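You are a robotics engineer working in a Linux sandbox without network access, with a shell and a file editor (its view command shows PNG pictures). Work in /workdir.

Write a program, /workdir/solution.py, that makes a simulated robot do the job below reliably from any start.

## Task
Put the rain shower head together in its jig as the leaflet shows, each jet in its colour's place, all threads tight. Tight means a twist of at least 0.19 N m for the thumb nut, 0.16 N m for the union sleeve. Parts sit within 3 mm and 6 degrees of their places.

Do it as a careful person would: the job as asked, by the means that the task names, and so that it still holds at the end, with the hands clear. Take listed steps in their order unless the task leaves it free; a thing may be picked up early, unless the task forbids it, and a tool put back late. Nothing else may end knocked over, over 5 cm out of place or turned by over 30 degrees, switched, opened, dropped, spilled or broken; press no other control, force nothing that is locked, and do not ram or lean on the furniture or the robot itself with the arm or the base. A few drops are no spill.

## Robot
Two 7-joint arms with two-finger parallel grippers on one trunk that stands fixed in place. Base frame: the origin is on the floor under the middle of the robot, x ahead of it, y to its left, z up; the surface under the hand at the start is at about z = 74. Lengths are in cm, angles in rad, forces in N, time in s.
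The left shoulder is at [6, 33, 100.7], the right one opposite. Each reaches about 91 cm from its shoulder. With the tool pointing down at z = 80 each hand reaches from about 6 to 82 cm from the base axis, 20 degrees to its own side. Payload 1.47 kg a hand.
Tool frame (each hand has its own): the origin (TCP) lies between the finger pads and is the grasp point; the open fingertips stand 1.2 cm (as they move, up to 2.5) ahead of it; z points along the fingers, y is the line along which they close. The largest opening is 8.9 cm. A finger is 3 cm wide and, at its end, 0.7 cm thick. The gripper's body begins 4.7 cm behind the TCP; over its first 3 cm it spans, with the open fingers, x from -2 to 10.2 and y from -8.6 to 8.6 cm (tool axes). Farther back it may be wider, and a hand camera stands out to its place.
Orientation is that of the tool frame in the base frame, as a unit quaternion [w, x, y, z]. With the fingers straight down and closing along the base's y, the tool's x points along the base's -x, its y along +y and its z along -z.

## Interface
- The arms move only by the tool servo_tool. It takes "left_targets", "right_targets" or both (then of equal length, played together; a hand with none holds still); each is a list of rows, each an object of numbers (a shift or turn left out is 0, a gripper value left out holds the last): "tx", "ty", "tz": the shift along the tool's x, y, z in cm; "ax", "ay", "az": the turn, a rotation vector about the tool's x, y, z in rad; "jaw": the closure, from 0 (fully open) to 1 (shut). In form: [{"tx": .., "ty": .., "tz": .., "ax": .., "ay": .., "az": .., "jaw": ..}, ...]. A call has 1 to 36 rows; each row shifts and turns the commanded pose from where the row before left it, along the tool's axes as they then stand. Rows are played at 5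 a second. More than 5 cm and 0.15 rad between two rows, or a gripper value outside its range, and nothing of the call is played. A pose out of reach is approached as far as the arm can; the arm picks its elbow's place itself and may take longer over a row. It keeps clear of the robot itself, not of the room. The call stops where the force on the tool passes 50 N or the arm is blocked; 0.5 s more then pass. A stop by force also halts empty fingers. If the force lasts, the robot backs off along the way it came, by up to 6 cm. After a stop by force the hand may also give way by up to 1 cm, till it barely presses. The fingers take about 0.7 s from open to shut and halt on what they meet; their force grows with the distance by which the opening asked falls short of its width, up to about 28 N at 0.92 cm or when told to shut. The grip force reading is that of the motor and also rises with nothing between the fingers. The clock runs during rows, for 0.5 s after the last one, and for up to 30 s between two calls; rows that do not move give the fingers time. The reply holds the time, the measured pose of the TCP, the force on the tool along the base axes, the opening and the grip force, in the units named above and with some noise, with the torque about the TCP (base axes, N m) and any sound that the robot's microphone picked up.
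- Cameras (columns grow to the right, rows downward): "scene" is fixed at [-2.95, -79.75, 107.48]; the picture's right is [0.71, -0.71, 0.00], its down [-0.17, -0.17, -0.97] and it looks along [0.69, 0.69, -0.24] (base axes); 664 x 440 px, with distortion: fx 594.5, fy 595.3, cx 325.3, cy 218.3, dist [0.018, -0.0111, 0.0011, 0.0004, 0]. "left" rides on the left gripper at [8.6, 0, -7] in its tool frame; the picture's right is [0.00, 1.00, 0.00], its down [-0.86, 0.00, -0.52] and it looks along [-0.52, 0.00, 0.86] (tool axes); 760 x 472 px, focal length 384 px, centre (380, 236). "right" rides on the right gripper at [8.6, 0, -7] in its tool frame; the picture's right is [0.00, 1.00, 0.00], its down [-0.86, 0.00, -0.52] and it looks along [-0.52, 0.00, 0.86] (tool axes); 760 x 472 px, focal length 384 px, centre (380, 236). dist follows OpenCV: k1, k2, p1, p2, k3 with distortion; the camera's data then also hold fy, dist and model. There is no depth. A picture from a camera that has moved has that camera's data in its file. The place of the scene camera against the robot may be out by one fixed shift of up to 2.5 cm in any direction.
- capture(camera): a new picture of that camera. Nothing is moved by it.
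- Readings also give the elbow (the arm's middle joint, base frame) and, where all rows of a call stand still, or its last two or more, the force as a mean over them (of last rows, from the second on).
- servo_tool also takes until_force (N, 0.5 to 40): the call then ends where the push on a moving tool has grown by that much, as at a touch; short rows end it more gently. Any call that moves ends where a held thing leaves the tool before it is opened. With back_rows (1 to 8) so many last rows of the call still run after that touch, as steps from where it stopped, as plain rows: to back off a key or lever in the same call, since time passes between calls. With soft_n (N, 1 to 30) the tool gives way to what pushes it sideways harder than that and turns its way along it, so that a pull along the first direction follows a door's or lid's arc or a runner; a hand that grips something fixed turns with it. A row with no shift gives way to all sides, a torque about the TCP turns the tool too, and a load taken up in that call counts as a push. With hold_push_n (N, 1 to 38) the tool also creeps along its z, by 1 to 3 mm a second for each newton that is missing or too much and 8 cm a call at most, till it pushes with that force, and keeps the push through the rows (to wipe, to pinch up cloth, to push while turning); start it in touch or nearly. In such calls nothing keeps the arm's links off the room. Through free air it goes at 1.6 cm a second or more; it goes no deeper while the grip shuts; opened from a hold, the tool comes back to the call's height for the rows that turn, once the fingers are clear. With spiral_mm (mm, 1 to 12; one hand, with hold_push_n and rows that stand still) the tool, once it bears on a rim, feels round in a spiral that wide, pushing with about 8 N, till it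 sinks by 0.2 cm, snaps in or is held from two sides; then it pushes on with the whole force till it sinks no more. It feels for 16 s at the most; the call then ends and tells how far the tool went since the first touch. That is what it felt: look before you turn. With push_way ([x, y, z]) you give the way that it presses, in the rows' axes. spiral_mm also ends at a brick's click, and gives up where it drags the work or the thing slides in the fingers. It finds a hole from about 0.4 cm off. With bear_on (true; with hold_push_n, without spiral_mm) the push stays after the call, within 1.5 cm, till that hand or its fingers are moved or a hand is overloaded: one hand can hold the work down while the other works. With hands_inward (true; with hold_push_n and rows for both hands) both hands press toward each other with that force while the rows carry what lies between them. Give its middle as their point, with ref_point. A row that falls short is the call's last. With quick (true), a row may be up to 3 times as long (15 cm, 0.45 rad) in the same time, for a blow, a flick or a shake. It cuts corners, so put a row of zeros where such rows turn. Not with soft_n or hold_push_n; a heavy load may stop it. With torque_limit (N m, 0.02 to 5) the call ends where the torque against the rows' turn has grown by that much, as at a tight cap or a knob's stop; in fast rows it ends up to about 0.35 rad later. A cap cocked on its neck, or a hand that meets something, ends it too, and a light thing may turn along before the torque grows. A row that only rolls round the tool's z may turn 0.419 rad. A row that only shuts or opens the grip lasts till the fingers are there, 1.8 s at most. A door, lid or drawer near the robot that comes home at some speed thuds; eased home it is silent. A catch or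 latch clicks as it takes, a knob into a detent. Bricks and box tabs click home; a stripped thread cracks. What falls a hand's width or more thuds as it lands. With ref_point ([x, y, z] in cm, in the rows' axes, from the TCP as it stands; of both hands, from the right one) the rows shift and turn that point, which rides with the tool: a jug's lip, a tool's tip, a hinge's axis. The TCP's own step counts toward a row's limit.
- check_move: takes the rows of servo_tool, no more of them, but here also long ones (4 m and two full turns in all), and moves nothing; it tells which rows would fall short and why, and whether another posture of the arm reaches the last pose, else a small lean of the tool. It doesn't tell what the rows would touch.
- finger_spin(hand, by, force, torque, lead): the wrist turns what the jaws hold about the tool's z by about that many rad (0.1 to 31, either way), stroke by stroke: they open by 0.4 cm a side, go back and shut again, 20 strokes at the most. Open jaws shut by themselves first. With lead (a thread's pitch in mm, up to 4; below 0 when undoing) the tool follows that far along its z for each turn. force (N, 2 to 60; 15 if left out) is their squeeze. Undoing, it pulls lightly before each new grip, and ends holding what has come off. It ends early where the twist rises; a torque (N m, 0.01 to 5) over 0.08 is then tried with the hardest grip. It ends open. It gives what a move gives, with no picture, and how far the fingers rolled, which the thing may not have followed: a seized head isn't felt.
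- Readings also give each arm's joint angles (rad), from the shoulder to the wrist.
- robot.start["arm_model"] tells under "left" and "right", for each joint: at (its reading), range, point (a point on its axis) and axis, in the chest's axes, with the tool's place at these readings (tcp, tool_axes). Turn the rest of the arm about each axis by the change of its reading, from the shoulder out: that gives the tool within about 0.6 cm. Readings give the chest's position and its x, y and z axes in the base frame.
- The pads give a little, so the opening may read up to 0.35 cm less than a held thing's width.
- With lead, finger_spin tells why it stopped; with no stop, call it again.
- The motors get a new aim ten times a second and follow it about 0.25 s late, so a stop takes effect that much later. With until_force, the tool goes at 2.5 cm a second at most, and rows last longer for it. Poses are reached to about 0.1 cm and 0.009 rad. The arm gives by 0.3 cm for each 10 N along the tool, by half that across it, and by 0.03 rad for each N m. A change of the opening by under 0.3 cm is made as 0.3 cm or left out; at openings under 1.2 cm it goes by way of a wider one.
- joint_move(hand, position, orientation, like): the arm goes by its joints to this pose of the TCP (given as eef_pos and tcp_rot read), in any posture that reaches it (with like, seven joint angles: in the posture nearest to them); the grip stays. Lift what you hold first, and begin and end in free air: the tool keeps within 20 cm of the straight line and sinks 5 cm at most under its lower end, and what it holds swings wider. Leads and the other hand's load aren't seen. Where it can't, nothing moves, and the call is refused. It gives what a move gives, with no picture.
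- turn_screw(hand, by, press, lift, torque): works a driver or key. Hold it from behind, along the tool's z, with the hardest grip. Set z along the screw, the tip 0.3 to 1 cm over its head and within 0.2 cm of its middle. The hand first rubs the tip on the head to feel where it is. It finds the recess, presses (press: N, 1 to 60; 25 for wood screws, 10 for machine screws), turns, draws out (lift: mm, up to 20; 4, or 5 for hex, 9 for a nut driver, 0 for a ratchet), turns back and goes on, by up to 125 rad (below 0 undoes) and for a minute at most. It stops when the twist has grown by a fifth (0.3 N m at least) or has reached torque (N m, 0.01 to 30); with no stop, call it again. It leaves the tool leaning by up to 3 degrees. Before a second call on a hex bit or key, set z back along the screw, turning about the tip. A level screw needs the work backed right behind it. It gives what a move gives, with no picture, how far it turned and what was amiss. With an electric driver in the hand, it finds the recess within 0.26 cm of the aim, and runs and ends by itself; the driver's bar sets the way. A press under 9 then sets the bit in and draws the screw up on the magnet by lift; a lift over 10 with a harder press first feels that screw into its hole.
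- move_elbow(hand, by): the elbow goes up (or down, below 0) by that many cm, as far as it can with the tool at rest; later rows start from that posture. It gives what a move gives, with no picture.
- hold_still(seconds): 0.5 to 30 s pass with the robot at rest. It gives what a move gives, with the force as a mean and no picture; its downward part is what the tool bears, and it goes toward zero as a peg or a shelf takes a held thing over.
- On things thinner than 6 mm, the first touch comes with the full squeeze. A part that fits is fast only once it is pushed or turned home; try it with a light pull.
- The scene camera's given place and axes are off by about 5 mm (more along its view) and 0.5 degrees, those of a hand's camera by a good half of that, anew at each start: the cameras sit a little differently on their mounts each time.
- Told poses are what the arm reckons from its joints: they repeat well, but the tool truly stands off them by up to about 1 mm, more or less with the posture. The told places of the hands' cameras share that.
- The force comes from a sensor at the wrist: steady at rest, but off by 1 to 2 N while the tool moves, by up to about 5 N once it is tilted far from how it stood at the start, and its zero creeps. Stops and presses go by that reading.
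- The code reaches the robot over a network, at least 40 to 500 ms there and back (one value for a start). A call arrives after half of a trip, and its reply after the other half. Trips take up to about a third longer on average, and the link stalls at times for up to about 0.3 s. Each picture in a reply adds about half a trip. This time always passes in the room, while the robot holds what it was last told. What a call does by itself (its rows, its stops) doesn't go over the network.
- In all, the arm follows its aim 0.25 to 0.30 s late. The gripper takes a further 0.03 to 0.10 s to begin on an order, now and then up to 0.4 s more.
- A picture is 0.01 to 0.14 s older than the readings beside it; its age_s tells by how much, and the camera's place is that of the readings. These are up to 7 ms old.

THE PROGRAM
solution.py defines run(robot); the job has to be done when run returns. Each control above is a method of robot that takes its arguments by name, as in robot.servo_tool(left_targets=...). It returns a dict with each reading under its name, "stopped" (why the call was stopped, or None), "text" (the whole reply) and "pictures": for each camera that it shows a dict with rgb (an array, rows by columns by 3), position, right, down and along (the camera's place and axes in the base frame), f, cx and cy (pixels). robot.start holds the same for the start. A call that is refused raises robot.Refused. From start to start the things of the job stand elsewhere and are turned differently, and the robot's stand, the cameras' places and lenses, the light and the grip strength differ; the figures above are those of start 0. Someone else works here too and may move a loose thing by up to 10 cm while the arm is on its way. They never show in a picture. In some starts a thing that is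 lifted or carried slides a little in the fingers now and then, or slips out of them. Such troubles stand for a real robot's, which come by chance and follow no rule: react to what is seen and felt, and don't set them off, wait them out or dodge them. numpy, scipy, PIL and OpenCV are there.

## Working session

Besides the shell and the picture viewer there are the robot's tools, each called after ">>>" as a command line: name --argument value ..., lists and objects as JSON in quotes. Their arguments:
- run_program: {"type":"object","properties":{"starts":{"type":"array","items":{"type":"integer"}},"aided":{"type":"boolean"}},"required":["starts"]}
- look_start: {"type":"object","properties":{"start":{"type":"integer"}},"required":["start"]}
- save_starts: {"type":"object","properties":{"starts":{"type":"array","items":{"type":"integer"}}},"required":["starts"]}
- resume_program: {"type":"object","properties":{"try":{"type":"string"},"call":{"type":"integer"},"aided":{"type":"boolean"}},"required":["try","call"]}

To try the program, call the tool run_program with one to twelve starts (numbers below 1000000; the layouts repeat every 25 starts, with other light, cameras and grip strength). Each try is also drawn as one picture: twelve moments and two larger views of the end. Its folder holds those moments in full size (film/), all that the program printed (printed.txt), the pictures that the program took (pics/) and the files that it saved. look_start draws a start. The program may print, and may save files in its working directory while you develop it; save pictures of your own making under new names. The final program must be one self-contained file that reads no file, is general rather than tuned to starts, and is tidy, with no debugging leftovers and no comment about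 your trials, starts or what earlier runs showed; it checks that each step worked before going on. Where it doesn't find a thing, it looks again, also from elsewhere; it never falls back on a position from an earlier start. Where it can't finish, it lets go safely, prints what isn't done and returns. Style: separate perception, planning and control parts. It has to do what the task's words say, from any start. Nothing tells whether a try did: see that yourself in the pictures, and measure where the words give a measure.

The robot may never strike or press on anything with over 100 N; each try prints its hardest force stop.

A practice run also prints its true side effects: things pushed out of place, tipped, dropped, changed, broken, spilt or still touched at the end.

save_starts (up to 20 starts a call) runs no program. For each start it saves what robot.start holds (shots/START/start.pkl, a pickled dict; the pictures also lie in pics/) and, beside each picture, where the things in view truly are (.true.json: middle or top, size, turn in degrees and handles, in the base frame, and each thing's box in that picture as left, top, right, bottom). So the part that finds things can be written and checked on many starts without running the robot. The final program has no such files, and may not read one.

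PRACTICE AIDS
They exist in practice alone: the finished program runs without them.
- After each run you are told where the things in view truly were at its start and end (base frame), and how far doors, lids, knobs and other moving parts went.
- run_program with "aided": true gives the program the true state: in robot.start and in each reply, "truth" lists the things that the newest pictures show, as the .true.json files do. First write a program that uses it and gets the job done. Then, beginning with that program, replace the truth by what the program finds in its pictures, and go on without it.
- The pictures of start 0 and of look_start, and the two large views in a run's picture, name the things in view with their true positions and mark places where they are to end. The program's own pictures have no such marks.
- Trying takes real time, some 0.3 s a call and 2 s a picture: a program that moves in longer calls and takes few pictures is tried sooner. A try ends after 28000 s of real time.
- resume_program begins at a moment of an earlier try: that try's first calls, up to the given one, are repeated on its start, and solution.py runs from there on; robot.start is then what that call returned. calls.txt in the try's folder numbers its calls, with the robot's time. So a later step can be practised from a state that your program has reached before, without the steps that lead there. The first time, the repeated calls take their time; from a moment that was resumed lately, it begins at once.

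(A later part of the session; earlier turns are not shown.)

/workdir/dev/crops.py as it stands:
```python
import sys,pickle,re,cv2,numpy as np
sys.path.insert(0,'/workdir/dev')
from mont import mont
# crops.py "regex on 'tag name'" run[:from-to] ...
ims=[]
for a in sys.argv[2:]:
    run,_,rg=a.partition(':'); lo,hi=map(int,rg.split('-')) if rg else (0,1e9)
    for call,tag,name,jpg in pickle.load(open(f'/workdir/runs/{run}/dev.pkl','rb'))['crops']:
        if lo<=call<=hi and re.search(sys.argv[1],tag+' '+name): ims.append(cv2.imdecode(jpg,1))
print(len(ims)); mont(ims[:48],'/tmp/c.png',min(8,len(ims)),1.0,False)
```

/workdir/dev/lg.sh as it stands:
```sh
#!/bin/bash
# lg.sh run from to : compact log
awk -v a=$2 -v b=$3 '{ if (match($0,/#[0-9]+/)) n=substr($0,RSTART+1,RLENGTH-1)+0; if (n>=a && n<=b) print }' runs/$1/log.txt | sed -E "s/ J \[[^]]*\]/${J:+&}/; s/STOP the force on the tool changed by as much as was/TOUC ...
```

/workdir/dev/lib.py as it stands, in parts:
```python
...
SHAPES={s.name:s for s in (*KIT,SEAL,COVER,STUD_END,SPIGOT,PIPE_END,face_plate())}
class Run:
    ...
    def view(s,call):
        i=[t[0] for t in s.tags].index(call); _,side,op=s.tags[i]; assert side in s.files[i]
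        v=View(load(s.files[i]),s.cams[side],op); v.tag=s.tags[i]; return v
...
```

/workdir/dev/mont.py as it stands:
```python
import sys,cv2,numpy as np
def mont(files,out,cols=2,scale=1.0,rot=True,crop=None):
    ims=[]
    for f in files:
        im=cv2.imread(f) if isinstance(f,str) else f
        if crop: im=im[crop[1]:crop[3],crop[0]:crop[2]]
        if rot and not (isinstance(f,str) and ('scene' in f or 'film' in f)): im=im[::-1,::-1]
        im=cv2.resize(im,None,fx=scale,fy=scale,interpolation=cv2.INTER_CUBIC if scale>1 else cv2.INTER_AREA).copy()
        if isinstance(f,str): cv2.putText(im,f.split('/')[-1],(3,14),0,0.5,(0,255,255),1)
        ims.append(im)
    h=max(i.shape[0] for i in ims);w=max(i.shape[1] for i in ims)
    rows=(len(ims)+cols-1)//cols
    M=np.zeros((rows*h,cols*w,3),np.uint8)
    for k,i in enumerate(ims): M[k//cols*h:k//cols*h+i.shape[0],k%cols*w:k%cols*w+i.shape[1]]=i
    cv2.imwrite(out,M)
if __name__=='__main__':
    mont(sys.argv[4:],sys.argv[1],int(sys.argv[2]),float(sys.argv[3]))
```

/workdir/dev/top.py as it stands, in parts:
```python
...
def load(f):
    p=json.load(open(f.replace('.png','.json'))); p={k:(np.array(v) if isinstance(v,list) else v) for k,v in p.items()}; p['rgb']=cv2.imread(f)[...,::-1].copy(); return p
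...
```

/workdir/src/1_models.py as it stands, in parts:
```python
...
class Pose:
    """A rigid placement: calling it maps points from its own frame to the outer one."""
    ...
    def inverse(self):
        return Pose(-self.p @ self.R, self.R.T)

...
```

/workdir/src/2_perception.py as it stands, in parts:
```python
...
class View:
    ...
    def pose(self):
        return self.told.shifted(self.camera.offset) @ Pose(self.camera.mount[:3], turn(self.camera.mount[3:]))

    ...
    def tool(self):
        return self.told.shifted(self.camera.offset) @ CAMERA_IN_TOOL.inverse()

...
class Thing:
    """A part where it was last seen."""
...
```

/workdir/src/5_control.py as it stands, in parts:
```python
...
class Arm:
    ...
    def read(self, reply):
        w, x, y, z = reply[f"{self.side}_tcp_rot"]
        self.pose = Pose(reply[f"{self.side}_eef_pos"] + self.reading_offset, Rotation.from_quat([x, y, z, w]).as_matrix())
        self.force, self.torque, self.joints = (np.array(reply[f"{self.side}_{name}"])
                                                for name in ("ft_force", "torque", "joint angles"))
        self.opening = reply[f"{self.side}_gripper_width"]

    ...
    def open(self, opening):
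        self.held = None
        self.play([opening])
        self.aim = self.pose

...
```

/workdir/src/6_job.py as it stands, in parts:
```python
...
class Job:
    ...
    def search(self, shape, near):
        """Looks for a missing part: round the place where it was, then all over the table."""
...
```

```bash
cd /workdir && grep -h -A16 'SEE.*pick.*seal' runs/017_start106/log.txt | sed -E "s/ J \[[^]]*\]//; s/ +/ /g" | cut -c1-190 | tail -17; grep -h 'release.*\(seal\|cover\)' runs/017*/log.txt | cut -c1-190;  grep -h 'release.*jet' runs/017*/log.txt | grep -v 'tilt 0 yaw' | cut -c1-190; python3 dev/crops.py 'release.*seal' 017_start{0,101,103,104,105,106,107} 015_start102
```

```text
 SEE #216 pick inhand[-0.74 -7.11 2.61] seal frame [70.80 -15.31 73.91] tilt 0.0 yaw -25.1 score 0.84 d [0.07 0.03 -0.00] TRUE-est [-0.21 -0.08 0.09] tilt 0 yaw -115.0
 #217 344.7 lay_seal/travel r n14 [71.64 -0.19 84.65] [ 0 20] F [ 0.2 0.2 -0.7] Tz 0.0 w 0.4 20.6 
 #218 345.6 lay_seal r n1 [71.63 -0.22 84.65] [ 0 20] F [ 0. 0. -0.7] Tz 0.01 w 0.4 20.7 
 SEE #219 lay_seal/check_hold inhand[-0.70 -7.24 2.79] seal frame [71.96 7.03 81.07] tilt 0.0 yaw -0.2 score 0.75 d [0.01 -0.00 0.00] TRUE-est [-0.07 -0.03 -0.07] tilt 1 yaw -90.0
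 SEE #219 slid seal frame [72.10 7.01 80.38] tilt 0.0 yaw -0.1 score 0.87 d [0.15 -0.03 -0.69] TRUE-est [-0.21 -0.01 0.62] tilt 1 yaw -90.0
 #220 347.5 lay_seal r n5 [71.43 3.77 85.24] [ 3 20] F [ 0.4 0. -0.5] Tz 0.0 w 0.4 20.8 
 #221 348.3 lay_seal r n1 [71.46 3.76 85.10] [ 3 20] F [ 0.4 0.1 -0.6] Tz 0.0 w 0.4 20.6 
 #222 350.6 lay_seal r n8 {'until_force': 4} [71.46 3.75 82.51] [ 3 20] F [ 0.1 0.3 -0.8] Tz 0.0 w 0.4 21.4 
 #223 353.4 lay_seal r n11 {'until_force': 15} [71.36 0.41 82.51] [ 2 20] F [ 0.1 4.8 -1.7] Tz -0.02 w 0.43 21.3 
 #224 355.8 lay_seal r n9 {'until_force': 15} [71.39 -0.19 80.53] [ 0 20] F [-0.3 2.5 -0.4] Tz -0.02 w 0.43 21.0 
 #225 359.0 lay_seal r n13 {'until_force': 5} [71.39 -0.18 79.00] [ 0 20] F [1.3 2.5 1.3] Tz -0.05 w 0.43 21.6 
 #226 360.4 lay_seal/release r n1 [71.37 -0.19 79.03] [ 0 20] F [ 0.2 0. -0.4] Tz 0.01 w 1.39 0.1 
 #227 362.6 lay_seal/release r n8 [71.39 -0.30 87.87] [ 0 20] F [ 0.5 -0.3 -0.2] Tz 0.03 w 1.39 0.1 
 #228 363.4 lay_seal/release r n1 [71.39 -0.31 87.82] [ 0 20] F [ 0.4 -0.3 -0.2] Tz 0.03 w 1.39 0.0 
 SEE #229 lay_seal/release seal frame [71.73 6.99 74.95] tilt 0.0 yaw -0.2 score 0.75 d [-0.21 -0.00 -0.00] TRUE-est [-0.13 0.01 0.35] tilt 2 yaw -90.0
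seal frame: fitted
 #230 367.5 travel/retire r n16 [59.21 -56.08 89.97] [-20 0] F [ 0.7 -0.3 -0.3] Tz 0.01 w 1.39 0.0 
 SEE #231 lay_seal/release seal frame [66.85 -3.02 74.96] tilt 0.0 yaw 0.2 score 0.76 d [0.32 -0.13 0.01] TRUE-est [0.25 0.02 0.34] tilt 2 yaw -90.0
 SEE #282 insert/release back cover [66.59 -3.05 75.55] tilt 0.0 yaw -0.0 score 0.84 d [-0.00 -0.04 0.00] TRUE-est [0.31 -0.05 1.28] tilt 0 yaw 90.0
 SEE #245 lay_seal/release seal frame [67.11 -7.81 74.94] tilt 0.0 yaw -0.2 score 0.77 d [-0.03 0.14 -0.01] TRUE-est [-0.31 -0.09 0.36] tilt 2 yaw 180.0
 SEE #276 insert/release back cover [67.37 -7.68 75.54] tilt 0.0 yaw 0.0 score 0.83 d [0.14 0.10 -0.01] TRUE-est [-0.37 -0.02 1.29] tilt 0 yaw -90.0
 SEE #237 lay_seal/release seal frame [62.00 1.77 74.98] tilt 0.0 yaw -0.1 score 0.93 d [0.02 -0.09 0.03] TRUE-est [-0.10 0.23 0.02] tilt 0 yaw -90.0
 SEE #260 insert/release back cover [62.13 1.83 75.56] tilt 0.0 yaw 0.1 score 0.61 d [0.04 0.07 0.01] TRUE-est [-0.13 0.17 1.47] tilt 2 yaw 90.0
 SEE #240 lay_seal/release seal frame [61.84 -3.16 74.95] tilt 0.0 yaw 0.1 score 0.94 d [0.10 -0.11 0.00] TRUE-est [0.06 0.06 0.05] tilt 0 yaw 180.0
 SEE #262 insert/release back cover [61.80 -3.21 75.55] tilt 0.0 yaw 0.4 score 0.78 d [0.02 0.02 0.00] TRUE-est [0.00 0.01 1.28] tilt 0 yaw -90.0
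 SEE #234 lay_seal/release seal frame [66.72 -7.90 74.93] tilt 0.0 yaw 0.2 score 0.91 d [-0.01 -0.10 -0.02] TRUE-est [0.08 -0.10 0.07] tilt 0 yaw 0.0
 SEE #265 insert/release back cover [66.48 -7.87 75.54] tilt 0.0 yaw -0.2 score 0.87 d [-0.21 0.05 -0.01] TRUE-est [0.12 -0.23 1.29] tilt 0 yaw 0.0
 SEE #229 lay_seal/release seal frame [71.73 6.99 74.95] tilt 0.0 yaw -0.2 score 0.75 d [-0.21 -0.00 -0.00] TRUE-est [-0.13 0.01 0.35] tilt 2 yaw -90.0
 SEE #244 lay_seal/release seal frame [61.70 7.72 74.96] tilt 0.0 yaw 0.1 score 0.85 d [-0.12 0.03 0.01] TRUE-est [-0.00 -0.62 0.34] tilt 2 yaw 90.0
 SEE #275 insert/release back cover [61.49 7.38 75.59] tilt 0.0 yaw -0.1 score 0.86 d [-0.18 -0.23 0.04] TRUE-est [0.01 -0.58 1.34] tilt 0 yaw -180.0
 SEE #132 insert/release massage jet [67.21 -7.93 74.40] tilt 0.0 yaw -0.1 score 0.46 d [0.07 -0.01 0.00] TRUE-est [-0.31 -0.07 0.37] tilt 23 yaw 83.0
 SEE #188 insert/release mist jet [61.46 -2.22 74.40] tilt 0.0 yaw 0.3 score 0.44 d [-0.49 0.10 0.00] TRUE-est [0.34 0.02 0.37] tilt 13 yaw -86.0
 SEE #215 insert/release rain jet [57.58 -2.46 74.40] tilt 0.0 yaw -0.1 score 0.52 d [-0.17 -0.10 0.00] TRUE-est [0.02 0.26 0.37] tilt 20 yaw -161.0
 SEE #77 insert/release mist jet [71.79 11.19 74.40] tilt 0.0 yaw 0.0 score 0.44 d [-0.14 0.03 0.00] TRUE-est [0.11 0.01 0.37] tilt 23 yaw -170.0
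 SEE #147 insert/release massage jet [61.65 7.73 74.40] tilt 0.0 yaw -0.0 score 0.46 d [-0.16 0.08 0.00] TRUE-est [0.25 -0.73 0.37] tilt 22 yaw -4.0
8
```

```bash
cd /workdir && for r in 017_start101 017_start105 017_start107; do awk '/torque_limit/{match($0,/Tz [-0-9.]+ w [0-9.]+/); s=substr($0,RSTART+3,RLENGTH-3); sub(/ w /,"/",s); printf "%s%s ", s, ($0~/STOP/?"!":"")} /wrench/{match($0,/Tz [-0-9.]+/); printf "<%s> ", substr($0,RSTART+3,RLENGTH-3)} /tighten.travel/{match($0,/\] \[[- 0-9]+\]/); printf "%s ", substr($0,RSTART+2,RLENGTH-2)} /^turned|slipped|farther/{print substr($0,1,22)}' runs/$r/log.txt; done; dev/lg.sh 017_start106 62 77; dev/lg.sh 017_start107 136 147
```

```text
seal frame: it slipped
[75 20] 0.04/2.33 0.03/2.33 0.02/2.29 0.0/2.29 0.04/2.29 0.05/2.29 0.05/2.29 0.07/2.29 0.1/2.29 0.03/2.29! <0.02> <0.12> <0.1> <0.11> <0.15> <0.07> <0.07> <0.09> <0.01> thumb nut: row 2 steps
[75 20] 0.04/2.33 0.03/2.33 0.03/2.33 0.04/2.33 0.06/2.33 0.09/2.29 0.1/2.33 0.09/2.33 0.1/2.33 0.07/2.29! <0.05> <0.12> <0.16> <0.14> <0.13> <0.12> <0.11> <0.13> <0.04> thumb nut: row 2 steps
[75 20] 0.05/2.33 0.05/2.33 0.07/2.33 0.08/2.33 -0.05/2.33! <-0.04> <0.16> <0.15> <0.15> <0.13> <0.15> <0.18> <0.25> <0.03> turned 8.2213968977040
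[170   0] 0.03/2.48 0.04/2.45 0.04/2.33 0.05/2.33 0.03/2.33 0.02/2.33 0.04/2.33 0.03/2.33 0.04/2.33! <-0.09> <0.24> <0.28> <0.01> turned 41.491082951857
[159   0] 0.03/2.29 0.04/2.29 0.04/2.29 0.02/2.33 0.04/2.33 0.03/2.33 0.03/2.33 0.03/2.33 -0.04/2.39! <-0.14> <-0.1> <-0.09> <0.03> <0.16> <0.22> <0.33> <0.01> turned 42.211134446610
thumb nut: it slipped 
thumb nut: it slipped 
[85 12] 0.06/2.33 0.05/2.33 0.06/2.33 0.06/2.33 0.06/2.33 0.05/2.33 0.06/2.33 0.05/2.33 0.06/2.33 0.07/2.33 0.05/2.33 0.05/2.33 0.05/2.33 0.04/2.33 0.05/2.33 0.05/2.33 0.04/1.89 0.06/1.92 -0.01/1.89! thumb nut: it slipped 
[86 12] 0.05/2.33 0.04/2.33 0.04/2.33 0.05/2.33 0.05/2.33 0.05/2.33 0.04/2.33 0.06/2.33 0.04/1.8! thumb nut: it slipped 
[86 12] 0.06/2.33 0.06/2.33 0.05/2.33 0.06/2.33 0.05/2.33 0.06/2.33 0.06/2.33 0.05/2.33 0.06/2.33 0.05/2.33 0.04/1.83 0.05/1.89 -0.02/1.89! thumb nut: it slipped 
[85 12] 0.07/2.33 0.05/2.33 0.05/2.33 0.04/2.33 0.05/2.33 0.07/2.33 0.07/2.33 0.06/2.33 0.07/2.33 0.05/2.33 0.06/2.33 0.05/2.29 0.05/1.67 0.06/1.77 0.06/1.95 -0.02/1.92! thumb nut: it slipped 
[80 20] -0.04/2.32 -0.03/2.48 -0.04/2.32 -0.04/2.48 -0.05/2.32 -0.01/2.48 -0.05/2.32 -0.03/2.48 -0.07/2.32 -0.05/2.48 -0.06/2.32 -0.03/2.48 -0.06/2.32 -0.04/2.48 -0.05/2.32 -0.02/1.92! thumb nut: it slipped 
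[80 20] -0.01/2.32 -0.02/2.48 -0.04/2.32 -0.02/2.48 -0.01/2.32! <-0.06> <0.19> <0.3> <0.0> turned 8.5508660773312
[170   0] 0.0/2.27 0.0/2.27 0.01/2.32 0.0/2.32 0.0/2.32 -0.01/2.32 0.01/2.32 0.0/2.32 -0.02/2.32! <0.07> <0.33> <-0.02> turned 41.366050025540
[159   0] 0.01/2.48 -0.01/2.48 0.01/2.32 0.01/2.32 -0.02/2.32 0.02/2.32 0.01/2.32 0.01/2.32 -0.15/2.4! <-0.18> <-0.01> <-0.06> <-0.06> <-0.09> <0.06> <0.17> <0.27> <-0.01> turned 41.152051742890
[86 12] -0.01/2.27 -0.01/2.32 -0.03/2.32 0.0/2.32 -0.01/2.32 0.01/2.32 0.0/2.32 -0.02/2.32 0.01/2.32 0.01/2.32 0.01/2.32 0.02/2.32 0.01/2.32 0.03/2.32 0.0/2.32 0.07/2.32 0.04/2.32 0.09/2.32! <-0.01> <0.33> <0.01> turned 42.173008990860
[163   0] 0.01/3.4 -0.05/3.48 0.0/3.48 -0.25/3.4! <-0.24> <0.18> <0.23> <-0.02> turned 18.562189272583
rain jet: it slipped o
[123   0] 0.03/2.34 0.02/2.31 -0.02/2.27 0.02/2.27 -0.02/2.31 0.01/2.31 -0.11/2.34! <-0.1> <0.07> <0.21> <0.11> <0.2> <0.27> <0.0> turned 32.297558364444
[118   0] 0.03/2.31 0.02/2.31 -0.01/2.31 0.04/2.27 0.03/2.31 0.04/2.31 -0.07/2.31! <-0.05> <0.12> <0.12> <0.16> <0.16> <0.19> <0.17> <0.22> <0.02> 0.01/2.34! <0.09> <0.19> <0.3> <0.0> turned 32.863955215564
[107   0] 0.03/2.27 0.03/2.31 0.04/2.27 0.03/2.31 0.03/2.31 0.01/2.31 0.04/2.31 0.06/2.31 -0.05/2.31! <0.01> <0.31> <0.0> turned 39.757237938830
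[43 12] 0.02/2.31! <0.04> <0.06> <0.06> <0.05> <0.06> <0.05> <0.05> <0.06> <0.04> 0.05/2.31 0.01/2.31! <0.03> <0.04> <0.05> <0.05> <0.05> <0.04> <0.05> <0.05> <0.03> 0.02/2.31! <0.03> <0.06> <0.05> <0.05> <0.03> <0.05> <0.06> <0.06> <0.04> 0.05/2.31 -0.01/2.31! <0.01> <0.04> <0.02> <0.03> <0.03> <0.04> <0.03> <0.03> <0.01> 0.06/2.42 0.0/2.31! <0.02> <0.05> <0.05> <0.04> <0.05> <0.05> <0.05> <0.05> <0.03> 0.01/2.48! <0.03> <0.05> <0.05> <0.07> <0.07> <0.06> <0.06> <0.06> <0.05> 0.02/2.48! <0.03> <0.06> <0.06> <0.06> <0.07> <0.06> <0.06> <0.06> <0.04> 0.05/2.48 0.05/2.48 0.02/2.48! <0.04> <0.07> <0.07> <0.06> <0.06> <0.07> <0.07> <0.07> <0.04> 0.06/2.34! <0.05> <0.05> <0.07> <0.05> <0.07> <0.07> <0.05> <0.05> <0.03> 0.05/2.48 0.06/2.31! <0.03> <0.06> <0.06> <0.06> <0.06> <0.06> <0.05> <0.06> <0.04> 0.05/2.34! <0.07> <0.22> <0.45> <0.03> turned 36.643607311002
[115   0] 0.07/3.43 0.06/3.43 0.06/3.46 -0.19/3.39! <-0.1> <0.23> <0.03> turned 18.596664333587
 SEE #62 pick inhand[-1.13 -0.15 7.53] mist jet [66.46 49.16 74.00] score 0.88 d [0.04 0.07 0.00] TRUE-est [-0.16 0.04 -0.03] tilt 0 yaw -129.0
 #63 117.0 pick l n10 {uf=5} [66.30 49.13 78.45] [15 10] F [-0.1 0.1 0.1] Tz 0.0 w 3.2 0.0 
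 #64 118.4 pick l n4 {uf=5} [66.31 49.16 77.76] [15 10] F [0.2 -0.3 0.2] Tz 0.02 w 3.2 0.0 
 #65 120.5 pick l n2 [66.31 49.16 77.79] [15 10] F [-0.1 -0.3 -0.1] Tz 0.01 w 1.49 12.7 
 SEE #66 pick inhand[-0.44 -0.05 2.63] mist jet [66.41 49.18 74.00] tilt 0.4 yaw -0.0 score 0.37 d [-0.04 -0.02 0.00] TRUE-est [-0.11 0.03 0.07] tilt 3 yaw -142.0
 #67 125.2 insert/travel l n20 [69.50 11.86 81.12] [-15 10] F [0.1 0. 0.4] Tz 0.0 w 1.45 13.1 
 #68 126.0 insert l n1 [69.51 11.87 81.17] [-15 10] F [0.3 -0.1 0.2] Tz 0.0 w 1.45 12.8 
 SEE #69 insert/check_hold inhand[-0.67 0.09 2.51] mist jet [69.66 11.79 77.43] tilt 0.8 yaw -29.9 score 0.02 d [0.01 -0.01 -0.01] TRUE-est [-0.35 0.01 0.15] tilt 3 yaw -
 SEE #69 slid mist jet [69.01 11.97 77.02] tilt 1.1 yaw -29.9 score 0.48 d [-0.65 0.17 -0.42] TRUE-est [0.30 -0.17 0.56] tilt 3 yaw -172.0
 SEE #69 insert/locate face plate [71.94 6.96 74.97] score 0.83 d [0.01 -0.03 0.02] 
 #70 128.3 insert l n7 [72.49 10.97 79.81] [-15 9] F [-0.4 -0.4 0.] Tz 0.01 w 1.45 12.1 
 #71 129.1 insert l n1 [72.49 10.99 79.44] [-15 9] F [0.1 0.3 0.5] Tz -0.01 w 1.45 12.6 
 #72 131.8 insert l n13 {uf=3} [72.48 11.00 78.64] [-15 9] F [0.4 -0.2 0.9] Tz 0.01 w 1.45 13.2 TOUCH 
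 #73 133.4 insert l n5 {push=8, soft_n=1.5} [72.50 11.01 78.63] [-15 10] F [-1.1 0. 7.1] Tz 0.01 w 1.45 12.9 
 #74 134.9 insert/release l n1 [72.48 11.02 78.62] [-15 10] F [0.2 -0.5 0.4] Tz 0.02 w 2.61 0.0 
 #75 136.5 insert/release l n5 [72.41 11.04 82.12] [-15 9] F [0. -0.2 -0.2] Tz 0.0 w 2.61 0.0 
 #76 137.3 insert/release l n1 [72.39 11.05 82.07] [-15 9] F [0. -0.1 0.] Tz 0.0 w 2.61 0.1 
 SEE #77 insert/release mist jet [71.79 11.19 74.40] score 0.44 d [-0.14 0.03 0.00] TRUE-est [0.11 0.01 0.37] tilt 23 yaw -170.0
mist jet: fitted
 SEE #136 pick inhand[0.05 0.61 2.54] massage jet [50.11 5.62 74.00] tilt 1.1 yaw -0.0 score 0.52 d [-0.00 0.01 -0.00] TRUE-est [-0.01 -0.62 -0.02] tilt 1 yaw 22.0
 #137 235.0 insert/travel l n12 [60.39 8.49 80.97] [-30 0] F [0.2 -0.5 -0.1] Tz 0.0 w 1.47 12.6 
 #138 235.8 insert l n1 [60.41 8.52 80.97] [-30 0] F [0.3 -0.5 -0.2] Tz 0.0 w 1.47 12.5 
 SEE #139 insert/check_hold inhand[0.28 0.56 2.45] massage jet [60.48 8.52 77.41] tilt 1.1 yaw -29.8 score 0.57 d [-0.00 0.00 0.00] TRUE-est [-0.08 -0.62 0.07] tilt 2 yaw
 SEE #139 slid massage jet [60.15 8.68 77.02] tilt 0.0 yaw -29.8 score 0.72 d [-0.33 0.17 -0.39] TRUE-est [0.25 -0.79 0.46] tilt 2 yaw -8.0
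 SEE #139 insert/locate face plate [61.81 7.65 74.97] score 0.78 d [-0.01 0.01 0.02] 
 #140 238.1 insert l n6 [62.07 7.47 79.51] [-30 0] F [0.1 -0.5 -0.3] Tz 0.01 w 1.47 12.6 
 #141 239.0 insert l n1 [62.08 7.47 79.23] [-30 0] F [0.3 -0.5 -0.2] Tz 0.0 w 1.47 12.6 
 #142 241.5 insert l n13 {uf=3} [62.06 7.48 78.53] [-30 0] F [0.1 -0.6 0.3] Tz 0.0 w 1.47 12.6 TOUCH 
 #143 243.2 insert l n5 {push=8, soft_n=1.5} [62.05 7.45 78.50] [-30 0] F [-0.5 0.1 6.4] Tz 0.01 w 1.47 12.7 
 #144 244.6 insert/release l n1 [62.04 7.45 78.50] [-30 0] F [0.3 -0.6 0.] Tz 0.0 w 2.62 0.2 
 #145 246.3 insert/release l n5 [61.89 7.54 82.05] [-30 0] F [0.2 -0.4 -0.2] Tz 0.0 w 2.62 0.1 
 #146 247.2 insert/release l n1 [61.90 7.55 82.01] [-30 0] F [0.3 -0.3 -0.1] Tz 0.0 w 2.62 0.1 
 SEE #147 insert/release massage jet [61.65 7.73 74.40] score 0.46 d [-0.16 0.08 0.00] TRUE-est [0.25 -0.73 0.37] tilt 22 yaw -4.0
massage jet: fitted
```

View /tmp/c.png

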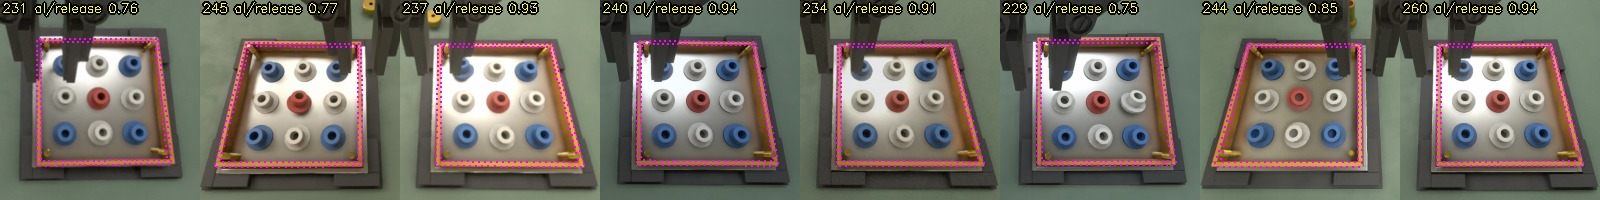

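```bash
cd /workdir && cat > /tmp/t6.py <<'E'
import re,sys,glob,numpy as np
np.set_printoptions(precision=2,suppress=True)
for d in sorted(glob.glob('/workdir/runs/'+sys.argv[1]+'*')):
    last=None; out=[]
    for l in open(d+'/log.txt'):
        m=re.search(r'SEE #(\d+) (\S+) inhand\[(.*?)\] (\w+ \w+) .*score (\S+).*TRUE-est.*tilt (\d+) yaw (\S+)',l)
        m2=re.search(r'\] \[ *(-?\d+) +(-?\d+)\] F',l)
        if m2: yaw,lean=map(int,m2.groups())
        if not m: continue
        p=np.array(m[3].split(),float); ry=float(m[7])-yaw
        if 'check' in m[2] and last and last[0]==m[4]:
            dd=p-last[1]
            if np.hypot(dd[0],dd[2])>0.14 or abs(int(m[6])-last[2])>2: out.append(f'#{m[1]} {m[4]} lean {lean} d {dd} tilt {last[2]}->{m[6]} dyaw {(ry-last[3]+180)%360-180:.0f} sc {m[5]}')
        last=(m[4],p,int(m[6]),ry)
    print(d[-12:],*out,sep='\n  ')
E
python3 /tmp/t6.py 017
```

```text
s/017_start0
017_start101
  #236 seal frame lean 10 d [-0.1   0.    0.77] tilt 0->4 dyaw 0 sc 0.75
017_start103
  #68 mist jet lean 0 d [-0.15  0.16 -0.05] tilt 1->1 dyaw 0 sc 0.49
  #160 rain jet lean 0 d [-0.16  0.1   0.06] tilt 3->2 dyaw 0 sc 0.59
  #381 thumb nut lean 0 d [-0.22 -0.03  0.08] tilt 180->179 dyaw 1 sc 0.39
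  #397 thumb nut lean 0 d [-0.04 -0.04 -0.01] tilt 179->175 dyaw -1 sc 0.54
  #407 thumb nut lean -1 d [ 0.01  0.04 -0.1 ] tilt 175->172 dyaw 0 sc 0.65
017_start104
  #127 massage jet lean 0 d [-0.14 -0.02 -0.03] tilt 1->1 dyaw 0 sc 0.55
  #254 back cover lean 0 d [-0.16 -0.07 -0.05] tilt 0->0 dyaw 0 sc 0.82
017_start105
  #160 rain jet lean 20 d [ 0.25 -0.07  0.08] tilt 0->1 dyaw 0 sc 0.41
  #203 rain jet lean 0 d [ 0.19  0.04 -0.01] tilt 0->1 dyaw 0 sc 0.49
  #513 flow limiter lean 36 d [-0.06  0.1  -0.13] tilt 1->1 dyaw 0 sc 0.93
  #531 ball joint lean 10 d [-0.17  0.08  0.02] tilt 0->0 dyaw -1 sc 0.47
  #597 inlet filter lean 10 d [-0.2   0.14 -0.06] tilt 1->1 dyaw 0 sc 0.68
017_start106
  #51 rain jet lean 20 d [-0.43 -0.02  0.21] tilt 2->6 dyaw -1 sc 0.15
  #69 mist jet lean 10 d [-0.23  0.14 -0.12] tilt 3->3 dyaw 0 sc 0.02
  #219 seal frame lean 20 d [ 0.04 -0.13  0.18] tilt 0->1 dyaw 0 sc 0.75
  #268 back cover lean 10 d [0.01 0.06 0.05] tilt 0->3 dyaw 0 sc 0.77
  #276 back cover lean 10 d [-0.24 -0.1  -0.37] tilt 3->8 dyaw 0 sc 0.19
  #287 back cover lean 10 d [0.01 0.03 0.04] tilt 8->12 dyaw 0 sc 0.35
  #334 back cover lean 10 d [-0.02  0.06 -0.02] tilt 2->8 dyaw 0 sc 0.24
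  #343 back cover lean 10 d [-0.14 -0.04 -0.21] tilt 8->13 dyaw 0 sc 0.21
  #397 back cover lean 10 d [ 0.05 -0.04 -0.03] tilt 0->6 dyaw 1 sc 0.30
  #405 back cover lean 10 d [-0.09  0.01 -0.1 ] tilt 6->11 dyaw -1 sc 0.25
  #453 back cover lean 10 d [-0.13  0.05  0.57] tilt 0->2 dyaw -1 sc 0.21
  #461 back cover lean 10 d [-0.12 -0.02 -0.16] tilt 2->8 dyaw 1 sc 0.23
  #469 back cover lean 10 d [-0.07  0.06  0.01] tilt 8->14 dyaw 0 sc 0.29
017_start107
  #67 rain jet lean 0 d [-0.26  0.03 -0.08] tilt 0->0 dyaw 0 sc 0.70
  #85 mist jet lean 0 d [ 0.33  0.06 -0.05] tilt 0->0 dyaw 1 sc 0.62
  #121 mist jet lean 0 d [ 0.43 -0.07 -0.06] tilt 0->0 dyaw 1 sc 0.54
  #139 massage jet lean 0 d [ 0.23 -0.05 -0.09] tilt 1->2 dyaw 0 sc 0.57
  #157 mist jet lean 0 d [ 0.4   0.02 -0.07] tilt 0->0 dyaw 0 sc 0.56
  #175 rain jet lean 20 d [-0.35  0.5  -0.18] tilt 0->0 dyaw 0 sc 0.55
  #212 rain jet lean 0 d [-0.22 -0.02  0.02] tilt 1->1 dyaw 0 sc 0.54
  #234 seal frame lean 10 d [-0.44 -0.6  -0.04] tilt 0->1 dyaw 0 sc 0.70
  #285 thumb nut lean 0 d [ 0.31 -0.04  0.09] tilt 0->0 dyaw 0 sc 0.85
  #438 thumb nut lean 10 d [-0.37 -0.02 -0.14] tilt 0->0 dyaw 0 sc 0.82
  #592 flow limiter lean 10 d [ 0.18 -0.24  0.08] tilt 0->1 dyaw 1 sc 0.68
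017_start108
  #88 rain jet lean 0 d [ 0.01 -0.03 -0.16] tilt 0->0 dyaw 0 sc 0.26
```

```bash
cd /workdir && cat > /tmp/t7.py <<'E'
exec(open('/workdir/dev/lib.py').read())
out=[]
for d in sorted(glob.glob('/workdir/runs/017*')+glob.glob('/workdir/runs/015*')):
    r=Run(os.path.basename(d)); g=None
    calls=[t[0] for t in r.tags]
    for call,who,name,p0,R0,p,R,tags,a in r.D['fits']:
        if who=='pick' and len(a)>1:
            k=calls.index(call)
            if k+1>=len(calls) or calls[k+1]-call>4: continue
            v0,v1=r.view(call),r.view(calls[k+1]); s=SHAPES[name]; held=Thing(s,v0.tool.inverse()@Pose(p,R)); tr=[]
            for v in (v0,v1):
                T=[t for t in r.truth[v.tag[0]] if t['name']==name and np.linalg.norm(t['centre']-v.tool(held.middle))<3]
                if T: tr.append((v.tool.inverse()(T[0]['centre']+v.camera.offset),T[0]['tilt']))
            dd=tr[1][0]-tr[0][0] if len(tr)==2 else np.full(3,np.nan)
            out.append((os.path.basename(d),call,calls[k+1],name,held.pose.p,held.pose.R,dd,[t[1] for t in tr]))
            if np.hypot(dd[0],dd[2])>0.14 or (len(tr)==2 and abs(tr[0][1]-tr[1][1])>2): print(d[-12:],call,name,dd,[t[1] for t in tr],v0.tag[2],v1.tag[2])
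pickle.dump(out,open('/tmp/held.pkl','wb')); print(len(out))
E
python3 /tmp/t7.py; grep -h -A1 'check_hold' runs/017*/log.txt | grep -v '^--' | awk '{match($0,/score [-0-9.]+/); s=substr($0,RSTART+6,RLENGTH-6); if ($0~/check_hold/) a=s; else if ($0~/ slid /&& s-a>0.12 && $0!~/cover/) {match($0,/ d \[[^]]*\]/); print $2,$4,$5,a,s,substr($0,RSTART,RLENGTH)}}'
```

```text
017_start101 158 rain jet [-0.14  0.11  0.03] [3, 2] 1.49 1.43
017_start101 233 seal frame [-0.12 -0.04  0.77] [0, 4] 0.4 0.4
017_start103 65 mist jet [-0.14  0.05 -0.05] [1, 1] 1.55 1.55
017_start106 48 rain jet [-0.46 -0.02  0.2 ] [2, 6] 1.45 1.45
017_start106 66 mist jet [-0.17  0.11 -0.1 ] [3, 3] 1.49 1.45
017_start106 216 seal frame [ 0.1  -0.13  0.21] [0, 1] 0.4 0.4
017_start107 64 rain jet [ 0.13  0.04 -0.08] [0, 0] 1.47 1.47
017_start107 118 mist jet [-0.15 -0.02 -0.06] [0, 0] 1.57 1.57
017_start107 136 massage jet [-0.15  0.04 -0.09] [1, 2] 1.47 1.47
017_start107 154 mist jet [-0.18  0.06 -0.07] [0, 0] 1.47 1.47
017_start108 85 rain jet [-0.02 -0.05 -0.16] [0, 0] 1.48 1.48
165
#222 seal frame 0.64 0.81  d [-0.14 -0.01 -0.22]
#551 ball joint 0.47 0.62  d [-0.71 -0.41 0.35]
#68 mist jet 0.35 0.49  d [-0.12 0.07 -0.35]
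#124 massage jet 0.39 0.55  d [-0.31 0.17 -0.56]
#161 rain jet 0.50 0.63  d [-0.19 0.11 -0.34]
#180 mist jet 0.42 0.57  d [-0.26 0.16 -0.38]
#381 thumb nut 0.39 0.74  d [0.26 0.15 0.31]
#397 thumb nut 0.54 0.73  d [0.04 0.01 0.07]
#437 thumb nut 0.06 0.55  d [-0.39 -0.22 0.11]
#67 mist jet 0.46 0.59  d [-0.16 0.08 -0.21]
#164 rain jet 0.59 0.72  d [-0.02 0.03 -0.23]
#183 mist jet 0.47 0.61  d [-0.19 -0.12 -0.21]
#231 seal frame 0.62 0.77  d [-0.15 0.00 -0.04]
#69 mist jet 0.42 0.54  d [-0.06 0.01 -0.23]
#160 rain jet 0.41 0.54  d [-0.21 0.13 -0.26]
#51 rain jet 0.15 0.66  d [-0.52 -0.32 -0.54]
#69 mist jet 0.02 0.48  d [-0.65 0.17 -0.42]
#139 massage jet 0.57 0.72  d [-0.33 0.17 -0.39]
#391 thumb nut -0.16 0.96  d [0.03 0.00 -0.42]
#52 rain jet 0.55 0.75  d [-0.09 -0.06 -0.35]
#88 rain jet 0.26 0.62  d [-0.22 0.14 -0.11]
```

```bash
cd /workdir && python3 - <<'E'
import json
T=json.load(open('shots/0/pics/000_scene.true.json')) if __import__('os').path.exists('shots/0/pics/000_scene.true.json') else None
import glob
seen={}
for f in glob.glob('shots/*/**/*.true.json',recursive=True):
    T=json.load(open(f)); T=T if isinstance(T,list) else T.get('things',T)
    for t in T: seen.setdefault(t['name'],set()).add(tuple(t.get('size',())))
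for k,v in seen.items(): print(k,sorted(v)[:3])
E
dev/lg.sh 017_start108 187 195 | grep SEE;  dev/lg.sh 017_start103 250 440 | grep -v 'tighten\|travel\| n1 ' | grep 'SEE\|^[a-z]' | cut -c1-175; cat > /tmp/t8.py <<'E'
exec(open('/workdir/dev/lib.py').read())
ims=[]
for n,calls in (('017_start108',(191,194)),('017_start103',(260,449))):
    r=Run(n)
    for c in calls: ims.append(r.view(c).rgb[...,::-1].astype(np.uint8))
mont(ims,'/tmp/c.png',2,1.0)
E
python3 /tmp/t8.py
```

```text
rain jet [(2.9, 2.9, 2.0)]
mist jet [(2.9, 2.9, 2.0)]
massage jet [(2.9, 2.9, 2.0)]
seal frame [(14.9, 14.9, 1.6)]
back cover [(16.0, 16.0, 3.8)]
flow limiter [(2.5, 2.5, 1.6)]
ball joint [(2.1, 2.1, 4.7)]
inlet filter [(1.9, 1.9, 2.0)]
thumb nut [(2.5, 2.5, 1.5)]
 SEE #194 stock mist jet [58.34 -5.35 77.00] tilt 179.7 yaw -180.0 score 0.66 TRUE-est [0.16 0.05 0.53] tilt 17 yaw -120.0
 SEE #251 insert/check_hold inhand[-0.19 -0.15 2.20] back cover [61.91 1.90 80.53] score 0.80 d [0.01 -0.00 -0.00] TRUE-est [-0.11 0.21 1.30] tilt 0 yaw 90.0
 SEE #251 slid back cover [61.91 1.89 80.53] score 0.80 d [0.01 -0.00 -0.00] TRUE-est [-0.11 0.21 1.30] tilt 0 yaw 90.0
 SEE #260 insert/release back cover [62.13 1.83 75.56] score 0.61 d [0.04 0.07 0.01] TRUE-est [-0.13 0.17 1.47] tilt 2 yaw 90.0
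back cover: fitted
 SEE #263 pick inhand[-0.24 -0.03 6.91] thumb nut [48.74 -6.56 74.00] score 0.82 d [-0.01 0.00 -0.00] TRUE-est [-0.14 0.16 0.05] tilt 0 yaw -48.0
 SEE #267 pick inhand[-0.27 -0.07 1.90] thumb nut [48.73 -6.56 74.00] score 0.88 d [-0.03 -0.02 -0.00] TRUE-est [-0.13 0.26 0.05] tilt 0 yaw -48.0
 SEE #270 insert/check_hold inhand[-0.22 -0.11 2.00] thumb nut [66.38 8.61 80.50] tilt 0.0 yaw 30.1 score 0.89 d [-0.00 0.00 -0.00] TRUE-est [-0.18 0.19 -0.05] tilt 0 yaw
 SEE #270 slid thumb nut [66.38 8.61 80.47] tilt 0.9 yaw 30.1 score 0.92 d [-0.00 0.00 -0.03] TRUE-est [-0.16 0.18 -0.02] tilt 0 yaw -18.0
 SEE #270 insert/locate stud end [68.47 8.00 77.00] score 0.41 d [0.12 -0.11 0.00] 
 SEE #279 insert/release thumb nut [68.33 8.03 77.45] score 0.86 d [-0.14 0.04 -0.00] TRUE-est [-0.13 0.17 0.00] tilt 0 yaw -19.0
turned 37.91281323804457
thumb nut: fitted
 SEE #310 pick thumb nut [44.47 -13.32 74.00] score 0.92 d [-0.05 0.05 -0.00] TRUE-est [24.93 -0.38 0.05] tilt 0 yaw 147.0
 SEE #314 pick thumb nut [44.49 -13.35 74.00] tilt 0.2 yaw -0.0 score 0.88 d [0.01 -0.02 -0.00] TRUE-est [24.91 -0.35 0.05] tilt 0 yaw 147.0
 SEE #317 insert/check_hold thumb nut [54.29 6.59 80.47] tilt 0.4 yaw 14.9 score 0.95 d [-0.00 -0.00 -0.00] TRUE-est [13.92 1.62 -3.52] tilt 0 yaw 16.0
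 SEE #317 slid thumb nut [54.27 6.57 80.45] tilt 0.1 yaw 14.9 score 0.95 d [-0.02 -0.02 -0.03] TRUE-est [13.94 1.63 -3.50] tilt 0 yaw 16.0
 SEE #317 insert/locate stud end [55.88 8.22 77.00] score 0.55 d [0.13 0.19 0.00] 
 SEE #326 insert/release thumb nut [55.76 8.04 77.45] score 0.86 d [-0.12 -0.18 -0.00] TRUE-est [12.44 0.16 -0.50] tilt 0 yaw 16.0
turned 38.351967961565606
thumb nut: fitted
 SEE #359 pick inhand[-0.02 -0.13 7.16] thumb nut [69.54 -13.94 73.98] score 0.91 d [-0.06 -0.04 -0.00] TRUE-est [-0.14 0.24 0.07] tilt 0 yaw 147.0
 SEE #363 pick inhand[-0.08 -0.20 1.96] thumb nut [69.57 -13.90 73.98] tilt 0.5 yaw 0.0 score 0.90 d [0.04 -0.02 -0.00] TRUE-est [-0.17 0.20 0.07] tilt 1 yaw 147.0
thumb nut: it slipped out of the right hand
 SEE #371 stock thumb nut [69.57 -10.22 74.00] score 0.83 TRUE-est [-0.07 0.32 -0.05] tilt 180 yaw -155.0
 SEE #374 pick inhand[0.31 -0.15 7.09] thumb nut [69.60 -9.97 74.00] score 0.72 d [0.03 0.26 0.00] TRUE-est [-0.10 0.07 -0.05] tilt 180 yaw -155.0
 SEE #378 pick inhand[0.03 -0.10 2.03] thumb nut [69.62 -9.79 74.00] tilt 0.7 yaw 0.0 score 0.46 d [0.02 0.18 -0.00] TRUE-est [-0.12 -0.12 0.05] tilt 180 yaw -158.0
 SEE #381 insert/check_hold inhand[-0.19 -0.13 2.11] thumb nut [54.26 -5.47 80.48] tilt 0.9 yaw -59.8 score 0.39 d [-0.01 -0.00 0.00] TRUE-est [-0.36 -0.04 -0.03] tilt 17
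 SEE #381 slid thumb nut [54.52 -5.31 80.79] tilt 4.4 yaw -59.8 score 0.74 d [0.26 0.15 0.31] TRUE-est [-0.57 -0.16 -0.34] tilt 179 yaw 143.0
 SEE #381 insert/locate stud end [55.66 -4.51 77.00] score 0.63 d [-0.17 0.06 0.00] 
 SEE #388 insert/check_hold inhand[-0.22 -0.16 2.10] thumb nut [54.37 -5.42 80.59] tilt 4.2 yaw -59.8 score 0.73 d [0.00 0.00 0.00] TRUE-est [-0.62 -0.16 -0.33] tilt 179 
 SEE #388 slid thumb nut [54.38 -5.42 80.60] tilt 4.3 yaw -59.8 score 0.73 d [0.02 0.01 0.02] TRUE-est [-0.63 -0.16 -0.35] tilt 179 yaw 143.0
 SEE #388 insert/locate stud end [55.66 -4.50 77.00] score 0.60 d [-0.17 0.07 0.00] 
 SEE #397 insert/check_hold inhand[-0.26 -0.20 2.09] thumb nut [54.30 -5.24 80.29] tilt 4.3 yaw -59.0 score 0.54 d [-0.02 -0.02 0.02] TRUE-est [-0.65 -0.13 -0.34] tilt 17
 SEE #397 slid thumb nut [54.35 -5.21 80.35] tilt 8.4 yaw -59.0 score 0.73 d [0.04 0.01 0.07] TRUE-est [-0.66 -0.13 -0.39] tilt 175 yaw 143.0
 SEE #397 insert/locate stud end [55.68 -4.52 77.00] score 0.55 d [-0.15 0.05 0.00] 
 SEE #407 insert/check_hold inhand[-0.25 -0.16 1.99] thumb nut [54.32 -5.69 80.36] tilt 7.9 yaw -58.8 score 0.65 d [-0.01 -0.01 0.02] TRUE-est [-0.63 -0.16 -0.30] tilt 17
 SEE #407 slid thumb nut [54.37 -5.66 80.43] tilt 8.4 yaw -58.8 score 0.70 d [0.04 0.02 0.09] TRUE-est [-0.67 -0.18 -0.37] tilt 172 yaw 143.0
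 SEE #407 insert/locate stud end [55.65 -4.51 77.00] score 0.51 d [-0.17 0.07 0.00] 
thumb nut: it doesn't go in
 SEE #420 pick thumb nut [38.51 -40.86 74.01] score 0.90 d [0.01 -0.09 -0.01] 
 SEE #424 pick thumb nut [38.45 -41.06 74.01] score 0.86 d [-0.02 -0.02 -0.00] 
 SEE #427 insert/check_hold thumb nut [53.89 -5.78 80.41] tilt 0.1 yaw 44.9 score 0.95 d [-0.00 -0.00 -0.01] TRUE-est [1.01 0.58 -2.76] tilt 160 yaw 141.0
 SEE #427 slid thumb nut [53.87 -5.79 80.39] tilt 0.0 yaw 44.9 score 0.95 d [-0.02 -0.02 -0.03] TRUE-est [1.03 0.60 -2.74] tilt 160 yaw 141.0
 SEE #427 insert/locate stud end [55.65 -4.49 77.00] score 0.37 d [-0.17 0.08 0.00] 
 SEE #437 insert/check_hold thumb nut [53.96 -5.73 80.54] tilt 0.1 yaw 44.7 score 0.06 d [0.00 0.00 -0.00] TRUE-est [0.14 0.44 -3.29] tilt 179 yaw 143.0
 SEE #437 slid thumb nut [53.57 -5.95 80.65] tilt 13.6 yaw 45.1 score 0.55 d [-0.39 -0.22 0.11] TRUE-est [0.37 0.57 -3.38] tilt 179 yaw 143.0
 SEE #437 insert/locate stud end [56.06 -4.28 77.00] score 0.38 d [0.23 0.30 0.00] 
```

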